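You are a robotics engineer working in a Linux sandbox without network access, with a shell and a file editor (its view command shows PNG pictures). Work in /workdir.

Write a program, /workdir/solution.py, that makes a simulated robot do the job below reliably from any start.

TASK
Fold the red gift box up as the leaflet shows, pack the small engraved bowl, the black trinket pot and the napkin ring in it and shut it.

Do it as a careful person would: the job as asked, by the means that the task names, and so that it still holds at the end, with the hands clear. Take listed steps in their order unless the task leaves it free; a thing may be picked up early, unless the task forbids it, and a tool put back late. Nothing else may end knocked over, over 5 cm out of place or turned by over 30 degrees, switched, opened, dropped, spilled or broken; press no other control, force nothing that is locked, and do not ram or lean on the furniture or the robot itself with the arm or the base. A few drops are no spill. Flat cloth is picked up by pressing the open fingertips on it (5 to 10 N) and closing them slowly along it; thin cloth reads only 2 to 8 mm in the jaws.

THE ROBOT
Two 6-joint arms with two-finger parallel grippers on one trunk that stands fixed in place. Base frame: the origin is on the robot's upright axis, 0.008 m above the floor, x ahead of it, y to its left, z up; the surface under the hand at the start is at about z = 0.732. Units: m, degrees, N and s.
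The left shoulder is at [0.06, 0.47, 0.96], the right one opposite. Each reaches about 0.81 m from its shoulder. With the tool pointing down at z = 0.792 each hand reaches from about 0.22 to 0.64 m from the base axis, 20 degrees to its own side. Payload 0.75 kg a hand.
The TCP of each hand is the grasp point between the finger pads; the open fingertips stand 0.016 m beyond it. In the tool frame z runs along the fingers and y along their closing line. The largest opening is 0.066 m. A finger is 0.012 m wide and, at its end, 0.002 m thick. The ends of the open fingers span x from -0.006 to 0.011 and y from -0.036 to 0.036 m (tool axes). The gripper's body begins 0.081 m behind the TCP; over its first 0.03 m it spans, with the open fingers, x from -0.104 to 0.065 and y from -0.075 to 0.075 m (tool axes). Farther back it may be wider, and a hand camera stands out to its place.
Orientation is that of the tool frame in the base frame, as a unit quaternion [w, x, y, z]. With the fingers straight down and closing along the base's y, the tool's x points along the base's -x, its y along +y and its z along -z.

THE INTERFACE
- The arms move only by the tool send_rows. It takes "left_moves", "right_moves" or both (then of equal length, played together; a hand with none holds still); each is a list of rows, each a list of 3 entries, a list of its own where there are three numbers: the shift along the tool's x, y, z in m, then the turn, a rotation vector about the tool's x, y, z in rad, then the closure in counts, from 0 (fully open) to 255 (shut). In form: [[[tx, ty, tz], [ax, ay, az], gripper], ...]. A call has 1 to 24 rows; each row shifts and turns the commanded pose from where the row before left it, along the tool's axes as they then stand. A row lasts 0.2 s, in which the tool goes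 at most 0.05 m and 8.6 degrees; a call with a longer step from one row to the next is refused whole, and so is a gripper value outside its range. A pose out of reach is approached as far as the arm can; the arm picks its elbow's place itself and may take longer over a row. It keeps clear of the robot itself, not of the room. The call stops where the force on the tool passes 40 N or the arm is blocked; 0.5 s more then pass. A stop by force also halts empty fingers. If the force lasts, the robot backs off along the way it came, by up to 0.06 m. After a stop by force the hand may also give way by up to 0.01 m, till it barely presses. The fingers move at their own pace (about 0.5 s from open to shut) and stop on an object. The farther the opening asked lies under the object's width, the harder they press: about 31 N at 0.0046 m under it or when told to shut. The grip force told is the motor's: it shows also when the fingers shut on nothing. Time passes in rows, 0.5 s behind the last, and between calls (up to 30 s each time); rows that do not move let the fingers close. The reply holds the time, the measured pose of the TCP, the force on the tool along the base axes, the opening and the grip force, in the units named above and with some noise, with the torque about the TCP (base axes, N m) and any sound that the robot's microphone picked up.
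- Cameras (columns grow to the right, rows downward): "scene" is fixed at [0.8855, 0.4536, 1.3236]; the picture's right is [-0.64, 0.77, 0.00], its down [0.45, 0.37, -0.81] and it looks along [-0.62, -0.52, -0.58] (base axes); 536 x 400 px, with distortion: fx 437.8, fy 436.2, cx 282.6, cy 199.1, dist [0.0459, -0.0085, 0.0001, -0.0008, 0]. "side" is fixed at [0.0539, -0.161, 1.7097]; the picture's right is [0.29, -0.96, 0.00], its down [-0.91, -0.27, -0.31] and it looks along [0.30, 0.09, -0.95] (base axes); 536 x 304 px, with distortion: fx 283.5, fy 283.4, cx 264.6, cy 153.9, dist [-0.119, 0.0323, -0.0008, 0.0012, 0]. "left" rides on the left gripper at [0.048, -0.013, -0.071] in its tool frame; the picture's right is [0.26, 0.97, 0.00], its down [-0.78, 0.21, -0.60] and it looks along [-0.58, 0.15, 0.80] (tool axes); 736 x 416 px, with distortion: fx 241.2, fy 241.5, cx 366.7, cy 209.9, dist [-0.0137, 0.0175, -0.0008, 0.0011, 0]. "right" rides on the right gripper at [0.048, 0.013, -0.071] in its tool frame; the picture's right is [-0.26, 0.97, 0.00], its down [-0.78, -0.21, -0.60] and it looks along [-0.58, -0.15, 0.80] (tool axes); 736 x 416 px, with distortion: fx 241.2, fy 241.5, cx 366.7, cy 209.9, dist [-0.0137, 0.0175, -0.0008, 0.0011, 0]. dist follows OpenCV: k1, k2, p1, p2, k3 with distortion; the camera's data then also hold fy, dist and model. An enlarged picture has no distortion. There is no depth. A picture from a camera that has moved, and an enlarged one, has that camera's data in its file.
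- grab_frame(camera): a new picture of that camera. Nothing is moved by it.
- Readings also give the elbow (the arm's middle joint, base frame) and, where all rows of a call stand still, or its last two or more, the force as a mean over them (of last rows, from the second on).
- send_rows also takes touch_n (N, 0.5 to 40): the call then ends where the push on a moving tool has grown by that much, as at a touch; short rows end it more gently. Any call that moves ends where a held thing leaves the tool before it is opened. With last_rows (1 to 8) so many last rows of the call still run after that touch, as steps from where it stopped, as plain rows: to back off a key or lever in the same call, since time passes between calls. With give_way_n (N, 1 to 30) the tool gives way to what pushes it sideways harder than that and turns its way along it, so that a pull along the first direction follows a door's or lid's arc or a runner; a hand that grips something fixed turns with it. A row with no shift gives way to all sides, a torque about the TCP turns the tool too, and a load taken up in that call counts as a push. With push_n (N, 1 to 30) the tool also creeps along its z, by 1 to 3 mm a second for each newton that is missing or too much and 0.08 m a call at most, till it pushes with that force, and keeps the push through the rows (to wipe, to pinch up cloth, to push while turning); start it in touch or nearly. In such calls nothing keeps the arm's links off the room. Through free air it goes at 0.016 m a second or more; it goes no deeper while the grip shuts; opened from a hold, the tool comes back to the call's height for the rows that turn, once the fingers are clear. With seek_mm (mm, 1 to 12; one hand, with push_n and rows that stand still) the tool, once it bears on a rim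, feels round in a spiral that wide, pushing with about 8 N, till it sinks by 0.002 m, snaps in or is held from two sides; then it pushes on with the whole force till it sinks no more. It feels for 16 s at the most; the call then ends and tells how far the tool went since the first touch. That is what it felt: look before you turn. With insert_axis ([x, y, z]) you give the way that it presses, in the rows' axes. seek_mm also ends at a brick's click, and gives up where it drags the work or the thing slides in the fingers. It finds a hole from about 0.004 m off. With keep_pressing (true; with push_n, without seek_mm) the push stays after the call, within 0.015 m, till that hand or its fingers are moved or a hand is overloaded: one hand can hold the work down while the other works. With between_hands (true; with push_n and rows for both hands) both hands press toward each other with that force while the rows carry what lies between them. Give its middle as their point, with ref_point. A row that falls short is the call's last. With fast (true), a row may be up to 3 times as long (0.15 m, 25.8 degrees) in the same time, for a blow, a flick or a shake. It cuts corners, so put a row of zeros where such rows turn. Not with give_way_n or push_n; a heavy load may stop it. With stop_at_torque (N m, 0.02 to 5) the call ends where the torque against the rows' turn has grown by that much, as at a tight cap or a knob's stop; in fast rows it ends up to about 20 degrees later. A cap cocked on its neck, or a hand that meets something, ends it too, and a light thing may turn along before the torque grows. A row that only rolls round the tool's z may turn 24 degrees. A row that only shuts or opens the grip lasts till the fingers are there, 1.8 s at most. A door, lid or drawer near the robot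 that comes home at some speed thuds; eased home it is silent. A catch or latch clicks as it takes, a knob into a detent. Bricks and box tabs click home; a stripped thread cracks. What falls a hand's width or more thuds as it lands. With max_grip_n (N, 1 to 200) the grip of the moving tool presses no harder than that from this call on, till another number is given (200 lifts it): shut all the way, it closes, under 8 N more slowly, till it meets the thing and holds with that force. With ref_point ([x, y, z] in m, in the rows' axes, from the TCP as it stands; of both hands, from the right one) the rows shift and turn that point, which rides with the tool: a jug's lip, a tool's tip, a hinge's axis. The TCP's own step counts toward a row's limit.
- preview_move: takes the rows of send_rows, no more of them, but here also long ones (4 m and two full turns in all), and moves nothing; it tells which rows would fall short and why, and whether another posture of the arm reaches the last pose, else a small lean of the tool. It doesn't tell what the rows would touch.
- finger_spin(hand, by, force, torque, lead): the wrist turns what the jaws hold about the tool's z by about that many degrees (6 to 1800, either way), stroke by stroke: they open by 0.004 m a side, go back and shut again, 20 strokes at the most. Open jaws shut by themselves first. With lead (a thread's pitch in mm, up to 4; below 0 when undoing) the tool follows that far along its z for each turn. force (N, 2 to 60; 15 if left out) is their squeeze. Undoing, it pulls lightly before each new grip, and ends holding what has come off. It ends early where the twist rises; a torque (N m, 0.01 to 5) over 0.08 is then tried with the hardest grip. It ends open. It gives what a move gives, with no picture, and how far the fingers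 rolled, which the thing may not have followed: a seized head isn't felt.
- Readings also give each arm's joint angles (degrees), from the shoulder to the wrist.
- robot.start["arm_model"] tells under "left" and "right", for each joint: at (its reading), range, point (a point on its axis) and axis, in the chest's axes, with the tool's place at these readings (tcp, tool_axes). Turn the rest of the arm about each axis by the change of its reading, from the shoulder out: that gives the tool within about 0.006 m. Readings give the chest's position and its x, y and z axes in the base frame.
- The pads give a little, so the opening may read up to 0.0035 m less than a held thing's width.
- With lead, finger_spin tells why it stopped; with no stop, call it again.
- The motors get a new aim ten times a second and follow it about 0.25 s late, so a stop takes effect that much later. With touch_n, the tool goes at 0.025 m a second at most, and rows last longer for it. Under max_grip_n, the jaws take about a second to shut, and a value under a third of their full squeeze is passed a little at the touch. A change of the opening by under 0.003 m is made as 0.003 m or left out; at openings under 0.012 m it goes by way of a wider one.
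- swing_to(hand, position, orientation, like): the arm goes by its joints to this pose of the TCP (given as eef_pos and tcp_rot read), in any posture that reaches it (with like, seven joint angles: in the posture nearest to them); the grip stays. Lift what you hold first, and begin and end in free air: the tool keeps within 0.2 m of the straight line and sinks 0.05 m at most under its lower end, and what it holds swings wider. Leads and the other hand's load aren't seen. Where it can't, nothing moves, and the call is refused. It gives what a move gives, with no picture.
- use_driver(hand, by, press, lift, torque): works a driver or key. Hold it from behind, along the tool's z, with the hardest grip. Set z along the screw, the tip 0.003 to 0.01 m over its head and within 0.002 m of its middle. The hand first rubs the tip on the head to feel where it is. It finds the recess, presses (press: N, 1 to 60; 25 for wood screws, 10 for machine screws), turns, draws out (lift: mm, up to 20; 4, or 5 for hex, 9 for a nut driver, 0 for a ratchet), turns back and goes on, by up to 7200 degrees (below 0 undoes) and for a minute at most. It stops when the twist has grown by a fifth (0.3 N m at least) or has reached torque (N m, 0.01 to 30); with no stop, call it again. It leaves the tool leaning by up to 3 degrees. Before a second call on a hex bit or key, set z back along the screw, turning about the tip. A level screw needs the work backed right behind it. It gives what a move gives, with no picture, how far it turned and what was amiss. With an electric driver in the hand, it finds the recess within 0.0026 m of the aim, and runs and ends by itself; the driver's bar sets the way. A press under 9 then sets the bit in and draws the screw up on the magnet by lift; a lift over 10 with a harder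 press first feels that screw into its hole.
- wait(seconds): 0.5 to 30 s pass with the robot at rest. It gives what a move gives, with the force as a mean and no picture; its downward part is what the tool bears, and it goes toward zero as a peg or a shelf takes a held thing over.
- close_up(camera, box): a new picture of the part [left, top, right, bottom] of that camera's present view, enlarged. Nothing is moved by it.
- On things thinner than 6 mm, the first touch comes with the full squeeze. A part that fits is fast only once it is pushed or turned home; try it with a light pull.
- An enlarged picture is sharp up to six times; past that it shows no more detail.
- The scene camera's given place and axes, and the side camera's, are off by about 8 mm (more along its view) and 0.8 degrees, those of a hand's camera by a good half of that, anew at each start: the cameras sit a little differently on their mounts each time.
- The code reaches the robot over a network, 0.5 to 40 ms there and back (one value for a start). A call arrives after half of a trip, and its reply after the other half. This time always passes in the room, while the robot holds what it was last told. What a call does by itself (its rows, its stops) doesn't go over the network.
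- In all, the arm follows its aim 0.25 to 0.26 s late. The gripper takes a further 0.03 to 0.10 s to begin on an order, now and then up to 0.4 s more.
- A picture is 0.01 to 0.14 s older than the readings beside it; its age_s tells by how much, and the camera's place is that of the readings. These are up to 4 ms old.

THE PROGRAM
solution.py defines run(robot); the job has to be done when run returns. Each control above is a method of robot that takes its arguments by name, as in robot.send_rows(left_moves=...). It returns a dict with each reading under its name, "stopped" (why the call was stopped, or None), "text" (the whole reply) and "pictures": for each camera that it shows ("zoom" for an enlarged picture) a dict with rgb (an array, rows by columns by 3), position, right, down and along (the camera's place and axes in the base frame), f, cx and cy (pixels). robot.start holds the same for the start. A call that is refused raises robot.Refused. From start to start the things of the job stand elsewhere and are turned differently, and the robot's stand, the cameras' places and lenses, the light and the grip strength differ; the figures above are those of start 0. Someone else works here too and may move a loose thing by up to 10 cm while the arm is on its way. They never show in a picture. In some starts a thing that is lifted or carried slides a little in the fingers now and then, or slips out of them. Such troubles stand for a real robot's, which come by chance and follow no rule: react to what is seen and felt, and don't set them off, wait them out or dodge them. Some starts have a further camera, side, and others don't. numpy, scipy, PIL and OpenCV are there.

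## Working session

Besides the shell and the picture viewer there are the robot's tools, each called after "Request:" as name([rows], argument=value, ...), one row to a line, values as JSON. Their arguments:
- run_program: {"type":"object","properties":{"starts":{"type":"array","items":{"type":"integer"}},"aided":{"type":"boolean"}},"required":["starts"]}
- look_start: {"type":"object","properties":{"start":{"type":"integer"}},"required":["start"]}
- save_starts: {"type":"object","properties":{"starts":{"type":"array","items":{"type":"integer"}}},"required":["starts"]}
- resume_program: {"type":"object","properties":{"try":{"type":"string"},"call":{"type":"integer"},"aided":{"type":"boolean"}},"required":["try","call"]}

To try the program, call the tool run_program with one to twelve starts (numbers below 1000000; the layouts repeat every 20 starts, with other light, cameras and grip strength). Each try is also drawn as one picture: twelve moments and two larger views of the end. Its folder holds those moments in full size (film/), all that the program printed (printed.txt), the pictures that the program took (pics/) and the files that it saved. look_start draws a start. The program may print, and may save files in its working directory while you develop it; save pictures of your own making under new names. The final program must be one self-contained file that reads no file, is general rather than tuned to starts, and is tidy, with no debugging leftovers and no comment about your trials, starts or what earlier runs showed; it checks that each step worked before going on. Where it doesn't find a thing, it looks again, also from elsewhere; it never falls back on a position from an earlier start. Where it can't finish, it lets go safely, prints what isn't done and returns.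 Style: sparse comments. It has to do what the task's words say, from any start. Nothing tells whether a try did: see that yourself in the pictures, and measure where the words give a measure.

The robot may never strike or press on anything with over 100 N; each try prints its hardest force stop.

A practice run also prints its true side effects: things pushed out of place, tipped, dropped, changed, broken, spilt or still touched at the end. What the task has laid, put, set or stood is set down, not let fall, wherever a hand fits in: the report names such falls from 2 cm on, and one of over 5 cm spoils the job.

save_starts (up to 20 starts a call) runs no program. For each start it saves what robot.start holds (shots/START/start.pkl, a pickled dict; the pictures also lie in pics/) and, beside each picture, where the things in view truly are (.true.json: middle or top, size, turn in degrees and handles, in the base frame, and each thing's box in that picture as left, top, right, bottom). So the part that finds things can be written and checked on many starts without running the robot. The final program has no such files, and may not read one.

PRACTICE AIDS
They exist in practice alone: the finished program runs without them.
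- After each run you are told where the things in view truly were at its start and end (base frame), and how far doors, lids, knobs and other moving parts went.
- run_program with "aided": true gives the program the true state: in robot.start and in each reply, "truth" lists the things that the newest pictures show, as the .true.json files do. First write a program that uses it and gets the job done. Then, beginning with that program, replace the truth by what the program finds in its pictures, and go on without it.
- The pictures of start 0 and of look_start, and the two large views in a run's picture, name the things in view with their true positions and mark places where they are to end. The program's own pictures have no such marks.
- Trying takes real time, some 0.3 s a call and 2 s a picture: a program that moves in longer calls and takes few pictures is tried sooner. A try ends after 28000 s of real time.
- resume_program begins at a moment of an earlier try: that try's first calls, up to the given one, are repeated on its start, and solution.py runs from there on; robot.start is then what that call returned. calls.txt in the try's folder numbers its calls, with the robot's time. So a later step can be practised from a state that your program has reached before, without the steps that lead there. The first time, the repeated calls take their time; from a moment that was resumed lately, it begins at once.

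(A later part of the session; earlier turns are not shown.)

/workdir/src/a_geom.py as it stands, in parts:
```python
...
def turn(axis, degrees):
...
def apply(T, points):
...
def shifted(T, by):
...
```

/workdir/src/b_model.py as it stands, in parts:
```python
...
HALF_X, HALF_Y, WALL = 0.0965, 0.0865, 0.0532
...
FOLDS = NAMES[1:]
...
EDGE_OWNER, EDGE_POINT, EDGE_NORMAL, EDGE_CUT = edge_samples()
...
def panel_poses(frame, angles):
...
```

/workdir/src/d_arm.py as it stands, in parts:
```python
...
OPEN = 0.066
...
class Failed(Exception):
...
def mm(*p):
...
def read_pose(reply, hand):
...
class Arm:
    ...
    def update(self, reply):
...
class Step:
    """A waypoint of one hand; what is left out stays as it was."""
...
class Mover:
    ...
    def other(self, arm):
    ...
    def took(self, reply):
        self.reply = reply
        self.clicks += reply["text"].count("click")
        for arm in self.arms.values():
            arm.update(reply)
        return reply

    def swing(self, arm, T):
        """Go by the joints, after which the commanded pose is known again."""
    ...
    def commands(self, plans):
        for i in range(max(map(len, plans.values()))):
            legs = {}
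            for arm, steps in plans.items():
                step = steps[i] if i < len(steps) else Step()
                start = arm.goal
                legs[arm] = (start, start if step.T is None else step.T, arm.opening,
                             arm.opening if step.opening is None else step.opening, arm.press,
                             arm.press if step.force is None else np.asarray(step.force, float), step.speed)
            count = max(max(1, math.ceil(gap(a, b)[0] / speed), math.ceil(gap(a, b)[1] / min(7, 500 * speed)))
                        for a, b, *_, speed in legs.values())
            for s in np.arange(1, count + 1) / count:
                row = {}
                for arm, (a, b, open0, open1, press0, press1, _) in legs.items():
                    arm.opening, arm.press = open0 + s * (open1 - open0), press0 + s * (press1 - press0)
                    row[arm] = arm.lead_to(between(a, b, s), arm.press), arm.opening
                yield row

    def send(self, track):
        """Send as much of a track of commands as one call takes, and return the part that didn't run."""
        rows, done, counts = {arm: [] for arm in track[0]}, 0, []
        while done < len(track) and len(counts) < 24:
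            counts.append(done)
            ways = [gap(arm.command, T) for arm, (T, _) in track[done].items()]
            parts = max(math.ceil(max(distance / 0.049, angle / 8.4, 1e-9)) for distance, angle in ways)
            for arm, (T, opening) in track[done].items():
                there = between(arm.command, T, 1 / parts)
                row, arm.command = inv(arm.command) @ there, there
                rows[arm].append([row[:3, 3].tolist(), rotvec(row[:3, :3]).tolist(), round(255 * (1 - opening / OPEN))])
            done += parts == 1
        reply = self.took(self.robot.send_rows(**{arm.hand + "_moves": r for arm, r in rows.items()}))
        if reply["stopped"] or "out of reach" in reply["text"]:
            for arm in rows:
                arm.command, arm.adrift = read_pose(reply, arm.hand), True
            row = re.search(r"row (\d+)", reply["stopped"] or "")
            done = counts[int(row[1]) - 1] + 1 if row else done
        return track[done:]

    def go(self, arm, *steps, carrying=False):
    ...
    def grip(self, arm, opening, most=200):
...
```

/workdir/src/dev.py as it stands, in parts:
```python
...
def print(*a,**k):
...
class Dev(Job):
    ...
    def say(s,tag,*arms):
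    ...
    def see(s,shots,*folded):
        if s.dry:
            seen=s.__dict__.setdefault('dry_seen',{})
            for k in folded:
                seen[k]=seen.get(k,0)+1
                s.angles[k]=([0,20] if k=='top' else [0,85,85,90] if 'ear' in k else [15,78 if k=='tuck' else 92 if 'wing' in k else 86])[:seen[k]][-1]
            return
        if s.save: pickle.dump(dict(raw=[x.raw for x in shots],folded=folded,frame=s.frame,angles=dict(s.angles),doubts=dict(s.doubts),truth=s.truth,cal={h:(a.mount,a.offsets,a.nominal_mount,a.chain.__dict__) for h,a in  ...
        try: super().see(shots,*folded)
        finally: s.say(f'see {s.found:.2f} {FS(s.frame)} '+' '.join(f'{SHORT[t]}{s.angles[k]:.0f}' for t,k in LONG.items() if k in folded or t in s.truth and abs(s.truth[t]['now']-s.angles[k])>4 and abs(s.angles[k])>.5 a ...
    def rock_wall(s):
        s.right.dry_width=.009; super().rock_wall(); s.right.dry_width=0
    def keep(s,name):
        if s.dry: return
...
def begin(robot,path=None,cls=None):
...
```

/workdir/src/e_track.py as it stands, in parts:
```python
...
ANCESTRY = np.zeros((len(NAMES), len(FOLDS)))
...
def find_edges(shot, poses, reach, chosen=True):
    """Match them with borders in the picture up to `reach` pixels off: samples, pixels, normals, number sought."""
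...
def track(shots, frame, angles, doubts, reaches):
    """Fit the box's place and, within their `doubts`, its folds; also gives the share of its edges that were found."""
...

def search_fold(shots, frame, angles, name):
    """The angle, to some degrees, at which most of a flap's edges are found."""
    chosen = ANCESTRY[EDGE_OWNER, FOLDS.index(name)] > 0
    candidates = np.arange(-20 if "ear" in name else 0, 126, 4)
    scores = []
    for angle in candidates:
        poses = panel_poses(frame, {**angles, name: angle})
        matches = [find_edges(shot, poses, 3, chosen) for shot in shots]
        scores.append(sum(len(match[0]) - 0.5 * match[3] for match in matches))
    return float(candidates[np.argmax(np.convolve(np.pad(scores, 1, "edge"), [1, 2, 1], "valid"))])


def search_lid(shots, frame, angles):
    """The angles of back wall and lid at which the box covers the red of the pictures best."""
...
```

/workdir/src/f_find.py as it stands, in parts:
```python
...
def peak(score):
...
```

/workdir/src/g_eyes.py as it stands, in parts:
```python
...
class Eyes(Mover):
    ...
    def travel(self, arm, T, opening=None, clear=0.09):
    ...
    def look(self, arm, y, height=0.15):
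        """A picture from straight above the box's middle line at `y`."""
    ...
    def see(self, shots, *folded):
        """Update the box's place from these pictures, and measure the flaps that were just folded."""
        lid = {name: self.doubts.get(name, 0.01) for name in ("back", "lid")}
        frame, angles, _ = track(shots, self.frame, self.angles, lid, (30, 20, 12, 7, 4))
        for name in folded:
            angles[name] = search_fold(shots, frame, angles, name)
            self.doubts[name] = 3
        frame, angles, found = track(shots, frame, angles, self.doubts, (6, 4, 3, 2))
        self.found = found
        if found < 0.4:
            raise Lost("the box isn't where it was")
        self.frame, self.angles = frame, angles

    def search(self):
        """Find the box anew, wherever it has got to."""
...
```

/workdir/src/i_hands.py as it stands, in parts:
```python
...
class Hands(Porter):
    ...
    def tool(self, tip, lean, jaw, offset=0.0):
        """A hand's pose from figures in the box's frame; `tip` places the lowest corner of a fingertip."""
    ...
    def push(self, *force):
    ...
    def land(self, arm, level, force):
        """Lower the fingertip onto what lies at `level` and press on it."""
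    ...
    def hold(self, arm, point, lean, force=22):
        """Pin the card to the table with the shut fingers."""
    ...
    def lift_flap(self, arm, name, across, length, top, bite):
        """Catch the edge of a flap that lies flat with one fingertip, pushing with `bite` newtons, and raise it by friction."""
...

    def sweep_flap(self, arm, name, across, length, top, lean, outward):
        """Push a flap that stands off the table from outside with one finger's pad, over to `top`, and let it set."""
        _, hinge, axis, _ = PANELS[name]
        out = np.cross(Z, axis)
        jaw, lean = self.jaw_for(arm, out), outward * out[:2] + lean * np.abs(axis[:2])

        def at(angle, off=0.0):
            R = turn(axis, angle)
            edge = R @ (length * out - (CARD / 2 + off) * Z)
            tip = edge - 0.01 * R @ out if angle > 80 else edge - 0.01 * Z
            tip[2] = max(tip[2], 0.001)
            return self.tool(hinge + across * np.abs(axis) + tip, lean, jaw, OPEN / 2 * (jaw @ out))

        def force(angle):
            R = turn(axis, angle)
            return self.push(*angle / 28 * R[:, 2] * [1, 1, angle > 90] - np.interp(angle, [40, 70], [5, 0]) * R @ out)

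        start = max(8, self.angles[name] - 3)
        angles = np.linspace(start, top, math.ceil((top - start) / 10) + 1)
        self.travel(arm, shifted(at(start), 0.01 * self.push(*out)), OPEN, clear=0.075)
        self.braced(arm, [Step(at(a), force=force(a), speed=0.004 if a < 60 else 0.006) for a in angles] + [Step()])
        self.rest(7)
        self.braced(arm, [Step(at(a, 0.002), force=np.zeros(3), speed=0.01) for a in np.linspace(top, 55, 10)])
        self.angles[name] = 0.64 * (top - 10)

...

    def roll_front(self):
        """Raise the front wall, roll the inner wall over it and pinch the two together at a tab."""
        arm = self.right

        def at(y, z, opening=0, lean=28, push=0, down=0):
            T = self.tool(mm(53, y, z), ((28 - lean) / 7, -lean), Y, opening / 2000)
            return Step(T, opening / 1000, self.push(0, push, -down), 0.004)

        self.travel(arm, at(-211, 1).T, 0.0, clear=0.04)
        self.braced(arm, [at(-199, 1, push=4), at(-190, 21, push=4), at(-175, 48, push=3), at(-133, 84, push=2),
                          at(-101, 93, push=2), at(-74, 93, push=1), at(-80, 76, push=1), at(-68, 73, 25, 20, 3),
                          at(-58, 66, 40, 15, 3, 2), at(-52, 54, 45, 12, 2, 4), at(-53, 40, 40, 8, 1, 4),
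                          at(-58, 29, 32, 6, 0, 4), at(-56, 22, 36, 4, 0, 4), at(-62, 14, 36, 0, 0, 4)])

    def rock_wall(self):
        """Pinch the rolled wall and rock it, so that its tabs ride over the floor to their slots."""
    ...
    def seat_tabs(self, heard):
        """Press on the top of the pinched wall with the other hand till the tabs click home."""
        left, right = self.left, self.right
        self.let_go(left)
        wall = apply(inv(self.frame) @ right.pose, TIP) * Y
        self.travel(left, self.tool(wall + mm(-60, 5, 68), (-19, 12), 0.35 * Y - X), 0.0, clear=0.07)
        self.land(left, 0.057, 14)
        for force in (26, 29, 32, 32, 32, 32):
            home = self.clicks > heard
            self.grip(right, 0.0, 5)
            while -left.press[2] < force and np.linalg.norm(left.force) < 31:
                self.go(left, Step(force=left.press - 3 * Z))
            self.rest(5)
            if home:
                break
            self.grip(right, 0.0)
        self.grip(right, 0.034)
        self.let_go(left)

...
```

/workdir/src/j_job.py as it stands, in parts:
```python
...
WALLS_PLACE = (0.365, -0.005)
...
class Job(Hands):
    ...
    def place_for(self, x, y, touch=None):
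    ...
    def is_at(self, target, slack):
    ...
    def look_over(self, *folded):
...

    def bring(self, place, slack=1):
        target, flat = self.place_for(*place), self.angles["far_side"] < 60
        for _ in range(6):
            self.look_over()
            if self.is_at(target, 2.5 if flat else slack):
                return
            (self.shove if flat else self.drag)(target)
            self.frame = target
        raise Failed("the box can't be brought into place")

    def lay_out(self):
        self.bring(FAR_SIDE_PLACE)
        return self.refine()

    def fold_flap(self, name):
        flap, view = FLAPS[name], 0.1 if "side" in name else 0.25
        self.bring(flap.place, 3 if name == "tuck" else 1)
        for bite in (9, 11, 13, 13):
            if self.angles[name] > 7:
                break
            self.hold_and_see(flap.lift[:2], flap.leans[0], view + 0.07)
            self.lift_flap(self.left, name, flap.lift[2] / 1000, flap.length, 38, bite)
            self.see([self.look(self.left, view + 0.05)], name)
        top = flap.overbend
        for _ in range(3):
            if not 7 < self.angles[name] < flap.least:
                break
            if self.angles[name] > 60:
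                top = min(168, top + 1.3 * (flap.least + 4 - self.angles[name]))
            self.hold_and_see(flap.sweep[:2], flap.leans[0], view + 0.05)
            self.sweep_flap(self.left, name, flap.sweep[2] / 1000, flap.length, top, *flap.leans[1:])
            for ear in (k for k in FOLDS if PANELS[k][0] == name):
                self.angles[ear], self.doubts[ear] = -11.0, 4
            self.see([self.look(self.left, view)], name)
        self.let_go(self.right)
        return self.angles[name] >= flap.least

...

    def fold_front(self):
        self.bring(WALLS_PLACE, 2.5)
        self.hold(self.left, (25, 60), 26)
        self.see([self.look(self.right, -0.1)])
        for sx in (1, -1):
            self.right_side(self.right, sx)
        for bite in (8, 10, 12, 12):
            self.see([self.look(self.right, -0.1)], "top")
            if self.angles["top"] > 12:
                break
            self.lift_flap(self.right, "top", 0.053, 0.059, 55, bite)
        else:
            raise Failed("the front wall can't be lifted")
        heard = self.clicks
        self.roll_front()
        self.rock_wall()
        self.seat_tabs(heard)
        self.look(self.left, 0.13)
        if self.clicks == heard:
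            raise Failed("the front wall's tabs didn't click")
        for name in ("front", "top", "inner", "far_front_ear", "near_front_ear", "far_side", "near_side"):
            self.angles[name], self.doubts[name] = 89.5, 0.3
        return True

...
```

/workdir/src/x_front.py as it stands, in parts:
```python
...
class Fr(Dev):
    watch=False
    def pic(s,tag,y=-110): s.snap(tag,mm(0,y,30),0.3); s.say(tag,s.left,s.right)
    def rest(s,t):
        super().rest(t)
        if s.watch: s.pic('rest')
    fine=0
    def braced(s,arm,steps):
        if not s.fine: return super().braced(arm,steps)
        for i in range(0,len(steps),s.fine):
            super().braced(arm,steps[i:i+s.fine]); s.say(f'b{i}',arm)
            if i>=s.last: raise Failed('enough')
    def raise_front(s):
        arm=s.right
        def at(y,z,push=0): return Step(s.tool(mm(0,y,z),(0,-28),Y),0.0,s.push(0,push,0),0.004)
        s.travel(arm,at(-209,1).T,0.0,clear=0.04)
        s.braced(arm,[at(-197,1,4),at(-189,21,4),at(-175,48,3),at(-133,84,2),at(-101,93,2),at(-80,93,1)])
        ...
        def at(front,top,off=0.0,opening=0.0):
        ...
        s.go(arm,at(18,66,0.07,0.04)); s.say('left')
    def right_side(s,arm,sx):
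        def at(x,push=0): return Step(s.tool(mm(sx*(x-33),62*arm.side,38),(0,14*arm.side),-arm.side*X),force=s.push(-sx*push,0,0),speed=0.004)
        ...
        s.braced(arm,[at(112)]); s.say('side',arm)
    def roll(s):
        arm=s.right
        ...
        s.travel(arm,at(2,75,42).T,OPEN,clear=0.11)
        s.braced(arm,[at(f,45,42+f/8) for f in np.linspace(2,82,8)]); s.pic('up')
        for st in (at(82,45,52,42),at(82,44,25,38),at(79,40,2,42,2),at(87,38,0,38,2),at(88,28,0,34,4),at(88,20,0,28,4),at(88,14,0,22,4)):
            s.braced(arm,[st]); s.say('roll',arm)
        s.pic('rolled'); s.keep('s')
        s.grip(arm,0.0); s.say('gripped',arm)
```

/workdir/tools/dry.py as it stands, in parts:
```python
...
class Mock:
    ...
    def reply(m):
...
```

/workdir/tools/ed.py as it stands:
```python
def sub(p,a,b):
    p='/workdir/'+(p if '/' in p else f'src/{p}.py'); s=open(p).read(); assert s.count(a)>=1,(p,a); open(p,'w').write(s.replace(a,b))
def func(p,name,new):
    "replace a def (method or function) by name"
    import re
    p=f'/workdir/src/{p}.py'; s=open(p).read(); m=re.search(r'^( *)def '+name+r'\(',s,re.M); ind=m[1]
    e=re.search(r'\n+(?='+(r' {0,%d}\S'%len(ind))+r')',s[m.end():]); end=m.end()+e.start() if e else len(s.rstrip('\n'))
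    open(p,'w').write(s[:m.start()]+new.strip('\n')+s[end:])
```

```bash
cd /workdir
PYTHONPATH=tools python3 - <<'E'
from ed import *
sub('d_arm','''            arm.update(reply)
        return reply''','''            arm.update(reply)
            if reply["stopped"] or "out of reach" in reply["text"]:
                arm.command, arm.adrift = read_pose(reply, arm.hand), True
        return reply''')
sub('d_arm','''                row = {}
''','''                row = {arm: (arm.command, arm.opening) for arm in self.arms.values()}
''')
sub('d_arm','''        if reply["stopped"] or "out of reach" in reply["text"]:
            for arm in rows:
                arm.command, arm.adrift = read_pose(reply, arm.hand), True
            row = re.search(r"row (\\d+)", reply["stopped"] or "")
            done = counts[int(row[1]) - 1] + 1 if row else done
        return track[done:]''','''        row = re.search(r"row (\\d+)", reply["stopped"] or "")
        return track[counts[int(row[1]) - 1] if row else done:]''')
sub('i_hands','wall + mm(-60, 5, 68), (-19, 12), 0.35 * Y - X','wall + mm(-72, 3, 68), (-21, 12), 0.45 * Y - X')
p='src/x_front.py'; s=open(p).read()
s=s.replace("at(87,38,0,38,2),at(88,28,0,34,4),at(88,20,0,28,4),at(88,14,0,22,4)","at(86,38,0,28,2),at(86,28,0,28,4),at(86,19,0,28,4)")
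s=s.replace("s.pic('up')","s.say('up',arm)").replace("s.pic('rolled'); ","")
s=s.replace("    def roll(s):","""    def land(s,arm,*a):
        super().land(arm,*a)
        if s.watch: s.say('land',arm)
    def roll(s):""")
open(p,'w').write(s)
E
cat > src/x.py <<'E'
from x_front import *  # BUILD-DROP
def run(robot):
    s=begin(robot,'091_start204/r',Fr)
    try:
        s.roll()
        s.watch=True
        s.rock_wall(); s.say('rocked',s.left,s.right); s.keep('t')
        s.seat_tabs(0); s.say('done')
    except Failed as e: print('Trouble',e)
E
./bf
```

```text
(no output)
```

Request:
resume_program(try="091_start204", call=327, aided=true)

```text
start 204: the program ran to its end; ended at 740 s after 34 calls; force stops 0; side effects: none; picture: runs/093_start204/film.png
truly, at the start (base frame, m): red gift box middle [0.415, 0.158, 0.745], turned 16.0 degrees; small engraved bowl middle [0.299, -0.177, 0.756], turned -69.0 degrees; red gift box inside top [0.414, 0.16, 0.746], turned 16.0 degrees; black trinket pot middle [0.413, -0.122, 0.754], turned -136.0 degrees; napkin ring middle [0.62, -0.077, 0.755], turned -170.0 degrees; red gift box back wall middle [0.384, 0.267, 0.745], turned to -0.0 degrees (shut 90.0, open 0.0); red gift box right back ear middle [0.502, 0.3, 0.745], turned to 0.0 degrees (shut 90.0, open 0.0); red gift box right side middle [0.533, 0.192, 0.745], turned to 0.0 degrees (shut 90.0, open 0.0); red gift box left back ear middle [0.265, 0.232, 0.745], turned to 0.0 degrees (shut 90.0, open 0.0); red gift box left side middle [0.296, 0.124, 0.745], turned to 0.0 degrees (shut 90.0, open 0.0); red gift box lid middle [0.354, 0.371, 0.745], turned to 0.0 degrees (shut 90.0, open 0.0); red gift box front wall middle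 [0.446, 0.049, 0.745], turned to -0.0 degrees (shut 90.0, open 0.0); red gift box left front ear middle [0.327, 0.016, 0.745], turned to -0.0 degrees (shut 90.0, open 0.0); red gift box right lid wing middle [0.461, 0.405, 0.745], turned to 0.0 degrees (shut 90.0, open 0.0); red gift box left lid wing middle [0.245, 0.343, 0.745], turned to 0.0 degrees (shut 90.0, open 0.0); red gift box wall top middle [0.454, 0.02, 0.745], turned to -0.0 degrees (shut 90.0, open 0.0)
truly, at the end (base frame, m): red gift box middle [0.361, -0.004, 0.745], turned 2.0 degrees; small engraved bowl middle [0.326, -0.381, 0.756], turned -64.0 degrees; red gift box inside top [0.361, -0.003, 0.746], turned 2.0 degrees; black trinket pot middle [0.469, -0.373, 0.754], turned -135.0 degrees; napkin ring middle [0.383, -0.472, 0.755], turned 69.0 degrees; red gift box front wall middle [0.364, -0.091, 0.772], turned to 89.5 degrees (shut 90.0, open 0.0); red gift box inner wall middle [0.363, -0.084, 0.771], turned to 86.2 degrees (shut 90.0, open 0.0); red gift box wall top middle [0.364, -0.088, 0.798], turned to 93.0 degrees (shut 90.0, open 0.0); red gift box right front ear middle [0.431, -0.086, 0.772], turned to 89.6 degrees (shut 90.0, open 0.0); red gift box left side middle [0.265, -0.007, 0.772], turned to 89.6 degrees (shut 90.0, open 0.0); red gift box right side middle [0.458, -0.002, 0.772], turned to 89.6 degrees (shut 90.0, open 0.0); red gift box left back ear middle [0.292, 0.079, 0.772], turned to 85.8 degrees (shut 90.0, open 0.0); red gift box right back ear middle [0.426, 0.082, 0.772], turned to 87.4 degrees (shut 90.0, open 0.0); red gift box back wall middle [0.358, 0.109, 0.745], turned to -0.0 degrees (shut 90.0, open 0.0); red gift box lid middle [0.355, 0.217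, 0.745], turned to 0.0 degrees (shut 90.0, open 0.0); red gift box left lid wing middle [0.243, 0.217, 0.745], turned to 0.2 degrees (shut 90.0, open 0.0)
truly, parts that move: red gift box back wall turns from 90 (shut) to 0 (open) degrees: -0 at the start, -0 to 0.1 on the way, -0 at the end; red gift box right back ear turns from 90 (shut) to 0 (open) degrees: 0 at the start, 0 to 87.4 on the way, 87.4 at the end; red gift box right side turns from 90 (shut) to 0 (open) degrees: 0 at the start, 0 to 90 on the way, 89.6 at the end; red gift box left back ear turns from 90 (shut) to 0 (open) degrees: 0 at the start, 0 to 85.9 on the way, 85.8 at the end; red gift box left side turns from 90 (shut) to 0 (open) degrees: 0 at the start, 0 to 90 on the way, 89.6 at the end; red gift box lid turns from 90 (shut) to 0 (open) degrees: 0 at the start, 0 to 0 on the way, 0 at the end; red gift box front wall turns from 90 (shut) to 0 (open) degrees: -0 at the start, -0 to 90.5 on the way, 89.5 at the end; red gift box left front ear turns from 90 (shut) to 0 (open) degrees: -0 at the start, -0 to 90.1 on the way, 89.6 at the end
```

```bash
cd /workdir && tail -n +4 runs/093_start204/log.txt | cut -c1-150; python3 tools/mont.py 093 :3
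```

```text
334 roll r[22,-72,40] e[2,2,1] F[-2,-2,5]8 w42 | F=86 I=32 T=84 fFE=92 fS=90 nS=89
335 roll r[22,-75,39] e[2,2,2] F[-3,-2,10]9 w29 | F=89 I=34 T=91 fFE=90 fS=89 nFE=90
336 roll r[21,-75,28] e[1,1,0] F[-1,1,0]9 w28 | F=90 I=44 T=98 fS=90 nS=90
337 roll r[21,-74,21] e[1,1,2] F[0,2,-4]11 w29 | I=50
KEEP s 337
338 gripped r[22,-77,19] e[2,-2,0] F[0,3,-6]17 w21 | I=63 T=96
342 rest l[-5,56,3] e[-1,3,-1] F[0,-4,-19]29 w0 r[23,-80,20] e[1,-3,2] F[1,2,-5]4 w15 | I=94 T=74 box=360,-5,745y1 fS=89 nS=89
346 rocked l[-5,57,3] e[-1,4,-1] F[0,-4,-16]30 w0 r[25,-83,21] e[0,0,0] F[0,0,0]13 w8 | I=108 T=72 box=361,-5,745y2 fS=88 nS=88
KEEP t 346
349 land l[-73,-80,57] e[0,1,0] F[1,-2,-17]22 w0 | 
SOUND heard: click, click
355 rest l[-73,-79,55] e[-1,2,-2] F[-1,1,-17]33 w0 r[25,-82,21] e[1,0,0] F[1,0,-4]7 w9 | I=90 T=91 fS=89 nS=89
359 rest l[-74,-79,55] e[-1,2,-3] F[-1,1,-18]33 w0 r[25,-82,21] e[1,0,0] F[1,0,-4]8 w9 | I=88 T=92 box=362,-5,745y2 fS=90 nS=90
361 done | I=86 T=93 box=361,-4,745y2
/workdir/runs/093_start204 3
```

```bash
cd /workdir
grep -n "def peak" -A3 src/*.py | head; PYTHONPATH=tools python3 - <<'E'
from ed import *
func('e_track','search_fold','''def search_fold(shots, frame, angles, name):
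    """The folds, to some degrees, with which most of a flap's edges are found."""
    chosen = ANCESTRY[EDGE_OWNER, FOLDS.index(name)] > 0
    rolls = [{"top": top, "inner": inner} for top, inner in ROLLS] if name == "front" else [{}]
    states = [[{**angles, **roll, name: angle} for angle in range(-20 if "ear" in name else 0, 126, 4)] for roll in rolls]

    def score(state):
        poses = panel_poses(frame, state)
        return sum(len(match[0]) - 0.5 * match[3] for match in (find_edges(shot, poses, 3, chosen) for shot in shots))

    i, j = peak(np.array([np.convolve(np.pad(list(map(score, row)), 1, "edge"), [1, 2, 1], "valid") for row in states]))
    return states[i][j]
''')
sub('g_eyes','angles[name] = search_fold(shots, frame, angles, name)','angles = search_fold(shots, frame, angles, name)')
sub('i_hands','def sweep_flap(self, arm, name, across','def sweep_flap(self, name, across')
sub('i_hands','''and let it set."""
''','''and let it set."""
        arm = self.left
''')
sub('j_job','self.sweep_flap(self.left, name,','self.sweep_flap(name,')
func('i_hands','right_side','''    def right_side(self, sx):
        """Push a side that leans out upright."""
        arm = self.right

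        def at(x, push=0):
            return Step(self.tool(mm(sx * (x - 33), -62, 38), (0, -14), X), force=self.push(-sx * push, 0, 0), speed=0.004)

        self.travel(arm, at(125).T, OPEN, clear=0.11)
        self.braced(arm, [at(96, 5), Step(), Step()])
        self.rest(7)
        self.braced(arm, [at(112)])
        self.angles["far_side" if sx > 0 else "near_side"] = 87.0

    def push_front(self):
        """Get under the lifted inner wall and push the front wall up by it."""
        def at(y, z, push=0):
            return Step(self.tool(mm(0, y, z), (0, -28), Y), 0.0, self.push(0, push, 0), 0.004)

        self.travel(self.right, at(-209, 1).T, 0.0)
        self.braced(self.right, [at(-197, 1, 4), at(-189, 21, 4), at(-175, 48, 3), at(-133, 84, 2), at(-101, 93, 2),
                                 at(-80, 93, 1), at(-105, 90), at(-135, 80), at(-165, 65)])
        self.angles.update(front=35, top=5, inner=17)

    def crease_top(self):
        """Break the stiff crease at the front wall's top, with the pads keeping the crease beside it straight."""
        arm = self.right

        def at(front, top, opening=0.0, off=0.0):
            along = turn(-X, front + top) @ Y
            tip = -HALF_Y * Y - WALL * turn(-X, front) @ Y + (0.002 - off) * along
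            return Step(self.frame @ tool(tip, along, Y), opening, speed=0.006)

        front, top = self.angles["front"] + 5, 0.5 * (self.angles["top"] + self.angles["inner"])
        self.travel(arm, at(front, top, off=0.07).T, 0.056, clear=0.11)
        self.go(arm, at(front, top, 0.056), at(52, 3, 0.02), Step())
        self.grip(arm, 0.0)
        self.go(arm, at(35, 35), at(20, 70), at(8, 100), at(4, 122), Step())
        self.rest(7)
        self.go(arm, at(10, 90), at(18, 66))
        self.grip(arm, 0.04)
        self.go(arm, at(18, 66, 0.04, 0.07))
        self.angles.update(front=16, top=58, inner=16)
''')
func('i_hands','roll_front','''    def roll_front(self):
        """Raise the front wall with one finger and bring the inner wall down over the ears with the other."""
        def at(front, up, lean, opening=66, down=0):
            tip = turn(-X, front) @ mm(20, -up, -1.6) - HALF_Y * Y
            return Step(self.tool(tip, (0, -lean), Y, -opening / 2000), opening / 1000, self.push(0, front / 60, -down), 0.004)

        start = self.angles["front"] - 7 if self.angles["front"] > 35 else 2
        self.travel(self.right, at(start, 75, 42 + start / 8).T, OPEN, clear=0.11)
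        self.braced(self.right, [at(front, 45, 42 + front / 8) for front in np.linspace(start, 82, 8)])
        self.braced(self.right, [at(82, 45, 52, 42), at(82, 44, 25, 38), at(79, 40, 2, 42, 2), at(86, 38, 0, 28, 2),
                                 at(86, 28, 0, 28, 4), at(86, 17, 0, 28, 4)])
''')
func('j_job','bring','''    def bring(self, place, slack=1):
        aim = target = self.place_for(*place)
        flat = self.angles["far_side"] < 60
        for tries in range(7):
            self.look_over()
            if self.is_at(target, (2.5 if flat else slack) + 0.15 * tries):
                return
            if tries > 1:
                aim = shifted(aim, np.clip(0.8 * (target - self.frame)[:3, 3], -0.01, 0.01))
            (self.shove if flat else self.drag)(aim)
            self.frame = target
        raise Failed("the box can't be brought into place")
''')
func('j_job','fold_front','''    def see_front(self):
        """Measure the front wall; gives how far the inner wall is rolled."""
        self.doubts.update(top=5, inner=8)
        self.see([self.look(self.right, y, 0.17) for y in (-0.02, -0.1)], "front")
        return self.angles["top"] + self.angles["inner"]

    def raise_front(self):
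        for bite in (8, 10, 12, 12, 12, 12, 12, 12):
            if self.see_front() > 55:
                return
            if apply(panel_poses(np.eye(4), self.angles)["inner"], mm(0, -196, 0))[2] < 0.006:
                self.lift_flap(self.right, "inner", 0.0, 0.0495, 50, bite)
            elif self.angles["front"] < 20:
                self.push_front()
            else:
                self.crease_top()
        raise Failed("the front wall can't be raised")

    def fold_front(self):
        if self.see_front() < 160:
            self.bring(WALLS_PLACE, 2.5)
            self.hold(self.left, (0, 60), 26)
            self.raise_front()
            for sx in (1, -1):
                self.right_side(sx)
            self.see_front()
            heard = self.clicks
            self.roll_front()
            self.rock_wall()
            self.seat_tabs(heard)
            self.look(self.left, 0.13)
            self.angles.update(front=90, top=90, inner=90)
            if self.see_front() < 160:
                return False
        for name in ("front", "top", "inner", "far_front_ear", "near_front_ear", "far_side", "near_side"):
            self.angles[name], self.doubts[name] = 89.5, 0.3
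        return True
''')
sub('dev','''                seen[k]=seen.get(k,0)+1
''','''                seen[k]=seen.get(k,0)+1
                if k=='front': continue
''')
sub('dev','''    def rock_wall(s):
        s.right.dry_width=.009; super().rock_wall(); s.right.dry_width=0
''','''    watch=False
    def rock_wall(s):
        s.say('rolled',s.right); s.right.dry_width=.009; s.watch=True
        try: super().rock_wall()
        finally: s.watch=False; s.right.dry_width=0; s.say('rocked',s.right)
    def seat_tabs(s,*a):
        s.watch=True
        try: super().seat_tabs(*a)
        finally: s.watch=False
    def rest(s,t):
        super().rest(t)
        if s.watch: s.say('rest',s.left,s.right)
''')
sub('dev',"if k in folded or t in","if k in folded or 'front' in folded and k in('top','inner') or t in")
E
grep -n "^ANCESTRY" -B2 -A3 src/e_track.py
```

```text
src/f_find.py:18:def peak(score):
src/f_find.py-19-    return np.unravel_index(np.argmax(score), score.shape)
src/f_find.py-20-
src/f_find.py-21-
2-
3-
4:ANCESTRY = np.zeros((len(NAMES), len(FOLDS)))
5-for _i, _k in enumerate(NAMES):
6-    while _k != "floor":
7-        ANCESTRY[_i, FOLDS.index(_k)] = 1
```

```bash
cd /workdir && ls src tools && wc -l src/*.py
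```

```text
src:
a_geom.py
b_model.py
c_vision.py
d_arm.py
dev.py
e_track.py
f_find.py
g_eyes.py
h_items.py
i_hands.py
j_job.py
x.py
x_all.py
x_close.py
x_front.py
x_lid.py
x_survey.py

tools:
cal1.py
cal2.py
cal3.py
dry.py
ed.py
flatfit.py
lag.py
lag2.py
lay.py
mont.py
plot.py
sv.py
t1.py
t2.py
t3.py
top.py
top2.py
  117 src/a_geom.py
   92 src/b_model.py
   69 src/c_vision.py
  227 src/d_arm.py
  111 src/dev.py
  221 src/e_track.py
   86 src/f_find.py
  150 src/g_eyes.py
  111 src/h_items.py
  320 src/i_hands.py
  252 src/j_job.py
    9 src/x.py
    2 src/x_all.py
   24 src/x_close.py
   53 src/x_front.py
   42 src/x_lid.py
   31 src/x_survey.py
 1917 total
```

```bash
cd /workdir && cat src/j_job.py
```

```text
from i_hands import *  # BUILD-DROP


# Where the box lies for its folds: x, y, and a point of its frame that needs table under it and room from the robot.
FAR_SIDE_PLACE = (0.345, 0.06)
NEAR_SIDE_PLACE = (0.402, -0.03, mm(-155, 30, 0))
WALLS_PLACE = (0.365, -0.005)
FAR_WING_PLACE = (0.355, -0.09)
LID_PLACE = (0.392, -0.1, mm(-143, 210, 0))

# A flap that is lifted off the table. `lift` and `sweep` say where the right hand holds (x, y) and where along the edge
# the left hand works, in mm; `leans` are the right hand's, then the left's along the edge and outward.
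Flap = collections.namedtuple("Flap", "place length lift sweep leans overbend least")
FLAPS = {"far_side": Flap(FAR_SIDE_PLACE, WALL, (-55, 50, 60), (-55, 5, 60), (28, 12, 5), 150, 74),
         "near_side": Flap(NEAR_SIDE_PLACE, WALL, (52, 15, 30), (52, -15, 60), (21, 0, 5), 150, 74),
         "far_wing": Flap(FAR_WING_PLACE, 0.046, (-18, 181, 208), (-15, 172, 265), (31, 10, 5), 152, 89),
         "near_wing": Flap(LID_PLACE, 0.046, (18, 181, 208), (0, 170, 265), (32, 10, 5), 156, 89),
         "tuck": Flap(LID_PLACE, 0.0444, (0, 180, 0), (0, 180, 0), (32, 0, 28), 132, 72)}
SPOTS = np.array([mm(-50, 28, 1.6), mm(50, 28, 1.6), mm(0, -28, 1.6)])


class Job(Hands):
    """The steps of the job. Each looks at what it has done and tells whether it worked."""

    def place_for(self, x, y, touch=None):
        card = carried(panel_poses(np.eye(4), self.angles))
        for yaw in range(0, 15, 2):
            T = pose(turn(Z, yaw), [x, y, self.frame[2, 3]])
            if touch is not None:
                short = max(x + touch[0] - apply(T, touch)[0], 0.008 - apply(inv(self.edge) @ T, touch)[0])
                T = shifted(T, [short, -1.2 * short, 0])
            if self.leaflet_gap(apply(T, card)) > 0.015:
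                break
        return T

    def is_at(self, target, slack):
        off = inv(target) @ self.frame
        errors = [apply(off, 0.05 * Y)[0] / 0.004, off[1, 3] / 0.007, bearing(off[:3, 0]) / 1.7]
        return np.abs(errors).max() < slack

    def look_over(self, *folded):
        self.see([self.look(self.right, -0.1), self.look(self.left, 0.13)], *folded)

    def bring(self, place, slack=1):
        aim = target = self.place_for(*place)
        flat = self.angles["far_side"] < 60
        for tries in range(7):
            self.look_over()
            if self.is_at(target, (2.5 if flat else slack) + 0.15 * tries):
                return
            if tries > 1:
                aim = shifted(aim, np.clip(0.8 * (target - self.frame)[:3, 3], -0.01, 0.01))
            (self.shove if flat else self.drag)(aim)
            self.frame = target
        raise Failed("the box can't be brought into place")

    def lay_out(self):
        self.bring(FAR_SIDE_PLACE)
        return self.refine()

    def fold_flap(self, name):
        flap, view = FLAPS[name], 0.1 if "side" in name else 0.25
        self.bring(flap.place, 3 if name == "tuck" else 1)
        for bite in (9, 11, 13, 13):
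            if self.angles[name] > 7:
                break
            self.hold_and_see(flap.lift[:2], flap.leans[0], view + 0.07)
            self.lift_flap(self.left, name, flap.lift[2] / 1000, flap.length, 38, bite)
            self.see([self.look(self.left, view + 0.05)], name)
        top = flap.overbend
        for _ in range(3):
            if not 7 < self.angles[name] < flap.least:
                break
            if self.angles[name] > 60:
                top = min(168, top + 1.3 * (flap.least + 4 - self.angles[name]))
            self.hold_and_see(flap.sweep[:2], flap.leans[0], view + 0.05)
            self.sweep_flap(name, flap.sweep[2] / 1000, flap.length, top, *flap.leans[1:])
            for ear in (k for k in FOLDS if PANELS[k][0] == name):
                self.angles[ear], self.doubts[ear] = -11.0, 4
            self.see([self.look(self.left, view)], name)
        self.let_go(self.right)
        return self.angles[name] >= flap.least

    def hold_and_see(self, point, lean, view):
        self.look(self.left, view)
        if self.right.press.any():
            self.let_go(self.right)
        self.hold(self.right, point, lean)
        self.see([self.shot(self.left)])

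    def fold_ears(self, arm, least):
        end = "_back_ear" if arm is self.left else "_front_ear"
        ears = {"far" + end: 1, "near" + end: -1}
        self.bring(WALLS_PLACE, 2.5)
        if self.angles["front"] > 80:
            self.hold_wall(-83, 20, 20)
        else:
            self.hold(self.other(arm), (0, -45 * arm.side), 28, 18)
        self.see([self.look(arm, 0.07 * arm.side)], *ears)
        for name, sx in ears.items():
            if self.angles[name] < least:
                self.fold_ear(arm, sx)
        self.see([self.look(arm, 0.07 * arm.side)], *ears)
        self.let_go(self.other(arm))
        return min(self.angles[name] for name in ears) >= least

    def see_front(self):
        """Measure the front wall; gives how far the inner wall is rolled."""
        self.doubts.update(top=5, inner=8)
        self.see([self.look(self.right, y, 0.17) for y in (-0.02, -0.1)], "front")
        return self.angles["top"] + self.angles["inner"]

    def raise_front(self):
        for bite in (8, 10, 12, 12, 12, 12, 12, 12):
            if self.see_front() > 55:
                return
            if apply(panel_poses(np.eye(4), self.angles)["inner"], mm(0, -196, 0))[2] < 0.006:
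                self.lift_flap(self.right, "inner", 0.0, 0.0495, 50, bite)
            elif self.angles["front"] < 20:
                self.push_front()
            else:
                self.crease_top()
        raise Failed("the front wall can't be raised")

    def fold_front(self):
        if self.see_front() < 160:
            self.bring(WALLS_PLACE, 2.5)
            self.hold(self.left, (0, 60), 26)
            self.raise_front()
            for sx in (1, -1):
                self.right_side(sx)
            self.see_front()
            heard = self.clicks
            self.roll_front()
            self.rock_wall()
            self.seat_tabs(heard)
            self.look(self.left, 0.13)
            self.angles.update(front=90, top=90, inner=90)
            if self.see_front() < 160:
                return False
        for name in ("front", "top", "inner", "far_front_ear", "near_front_ear", "far_side", "near_side"):
            self.angles[name], self.doubts[name] = 89.5, 0.3
        return True

    def see_lid(self):
        """Measure the back wall and the lid from the side."""
        y = self.frame[1, 3]
        self.park(self.left)
        shots = [self.view(self.left, 0.25, y + out, 0.23, -10, 5, heading) for out, heading in ((0.25, -40), (0.17, -20))]
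        self.angles["back"], self.angles["lid"] = search_lid(shots, self.frame, self.angles)
        self.doubts["back"] = self.doubts["lid"] = 2
        self.see(shots)
        self.park(self.left)

    def raise_back(self):
        if "back" not in self.doubts:
            self.bring(LID_PLACE, 2.5)
        self.hold(self.right, (0, -15), 18)
        self.see_lid()
        if self.angles["back"] < 12:
            self.crease_back()
            self.see_lid()
        if self.angles["back"] > 12:
            self.raise_lid()
            self.rest(7)
            self.go(self.left, *[self.on_lid(back, 10) for back in (70, 55, 40, 28)])
            self.see_lid()
        self.let_go(self.right)
        return self.angles["back"] > 30

    def packed(self):
        """The middles of the rims that show in the box."""
        shots = [self.look(self.right, y) for y in (-0.06, -0.01)]
        self.see(shots)
        xs, ys = (np.arange(v - 0.11, v + 0.11, 0.001) for v in self.frame[:2, 3])
        rims = find_rims(shots, xs, ys, self.table + CARD + RIM_HEIGHT, 0.42)
        return [centre for _, centre, _ in rims if np.abs(apply(inv(self.frame), centre)).max() < 0.08]

    def pack(self):
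        self.find_items()
        packed = self.packed()
        self.items = sorted(self.items[:3 - len(packed)], key=lambda centre: centre[1])
        while self.items:
            held, opening = self.pick(self.items[-1])
            self.items.pop()
            spots = apply(self.frame, SPOTS if opening > 0.03 else SPOTS[::-1])
            spot = max(spots, key=lambda spot: min([0.06] + [np.linalg.norm((spot - c)[:2]) for c in packed]))
            self.put(held, opening, spot, 0.068, packed)
            packed = self.packed()
        return len(packed) >= 3

    def shut(self):
        self.hold_wall(-87, 35, 13)
        self.see_lid()
        self.raise_lid()
        self.tuck_in()
        self.park(self.right)
        self.rest(10)
        self.see_lid()
        return self.angles["back"] + self.angles["lid"] > 175

    def withdraw(self):
        """Set down what is held, let go of the card and take both hands clear."""
        for arm in self.arms.values():
            arm.relax()
        moves = [self.put_back] + [functools.partial(move, arm) for move in (self.back_off, self.park)
                                   for arm in self.arms.values()]
        for move in moves:
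            with contextlib.suppress(Failed, self.robot.Refused):
                move()

    def attempt(self, step, *details):
        lost = False
        for _ in range(5):
            try:
                if lost:
                    self.search()
                lost = False
                if step(*details):
                    return True
            except (Failed, self.robot.Refused) as trouble:
                print("Trouble:", trouble)
                self.withdraw()
                lost = isinstance(trouble, Lost)
        return False

    def steps(self):
        return [("finding the box", self.survey),
                ("making room", self.clear_table),
                ("laying the box straight", self.lay_out),
                ("the far side", self.fold_flap, "far_side"),
                ("the near side", self.fold_flap, "near_side"),
                ("the back ears", self.fold_ears, self.left, 75),
                ("the front ears", self.fold_ears, self.right, 80),
                ("the front wall", self.fold_front),
                ("squaring the back ears", self.fold_ears, self.left, 86),
                ("the far lid wing", self.fold_flap, "far_wing"),
                ("the near lid wing", self.fold_flap, "near_wing"),
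                ("the lid flap", self.fold_flap, "tuck"),
                ("the back wall", self.raise_back),
                ("packing", self.pack),
                ("shutting the lid", self.shut)]


def run(robot):
    job = Job(robot)
    steps = job.steps()
    while steps and job.attempt(*steps[0][1:]):
        steps.pop(0)
    if steps:
        job.withdraw()
        print("Not done:", ", ".join(step[0] for step in steps))
```

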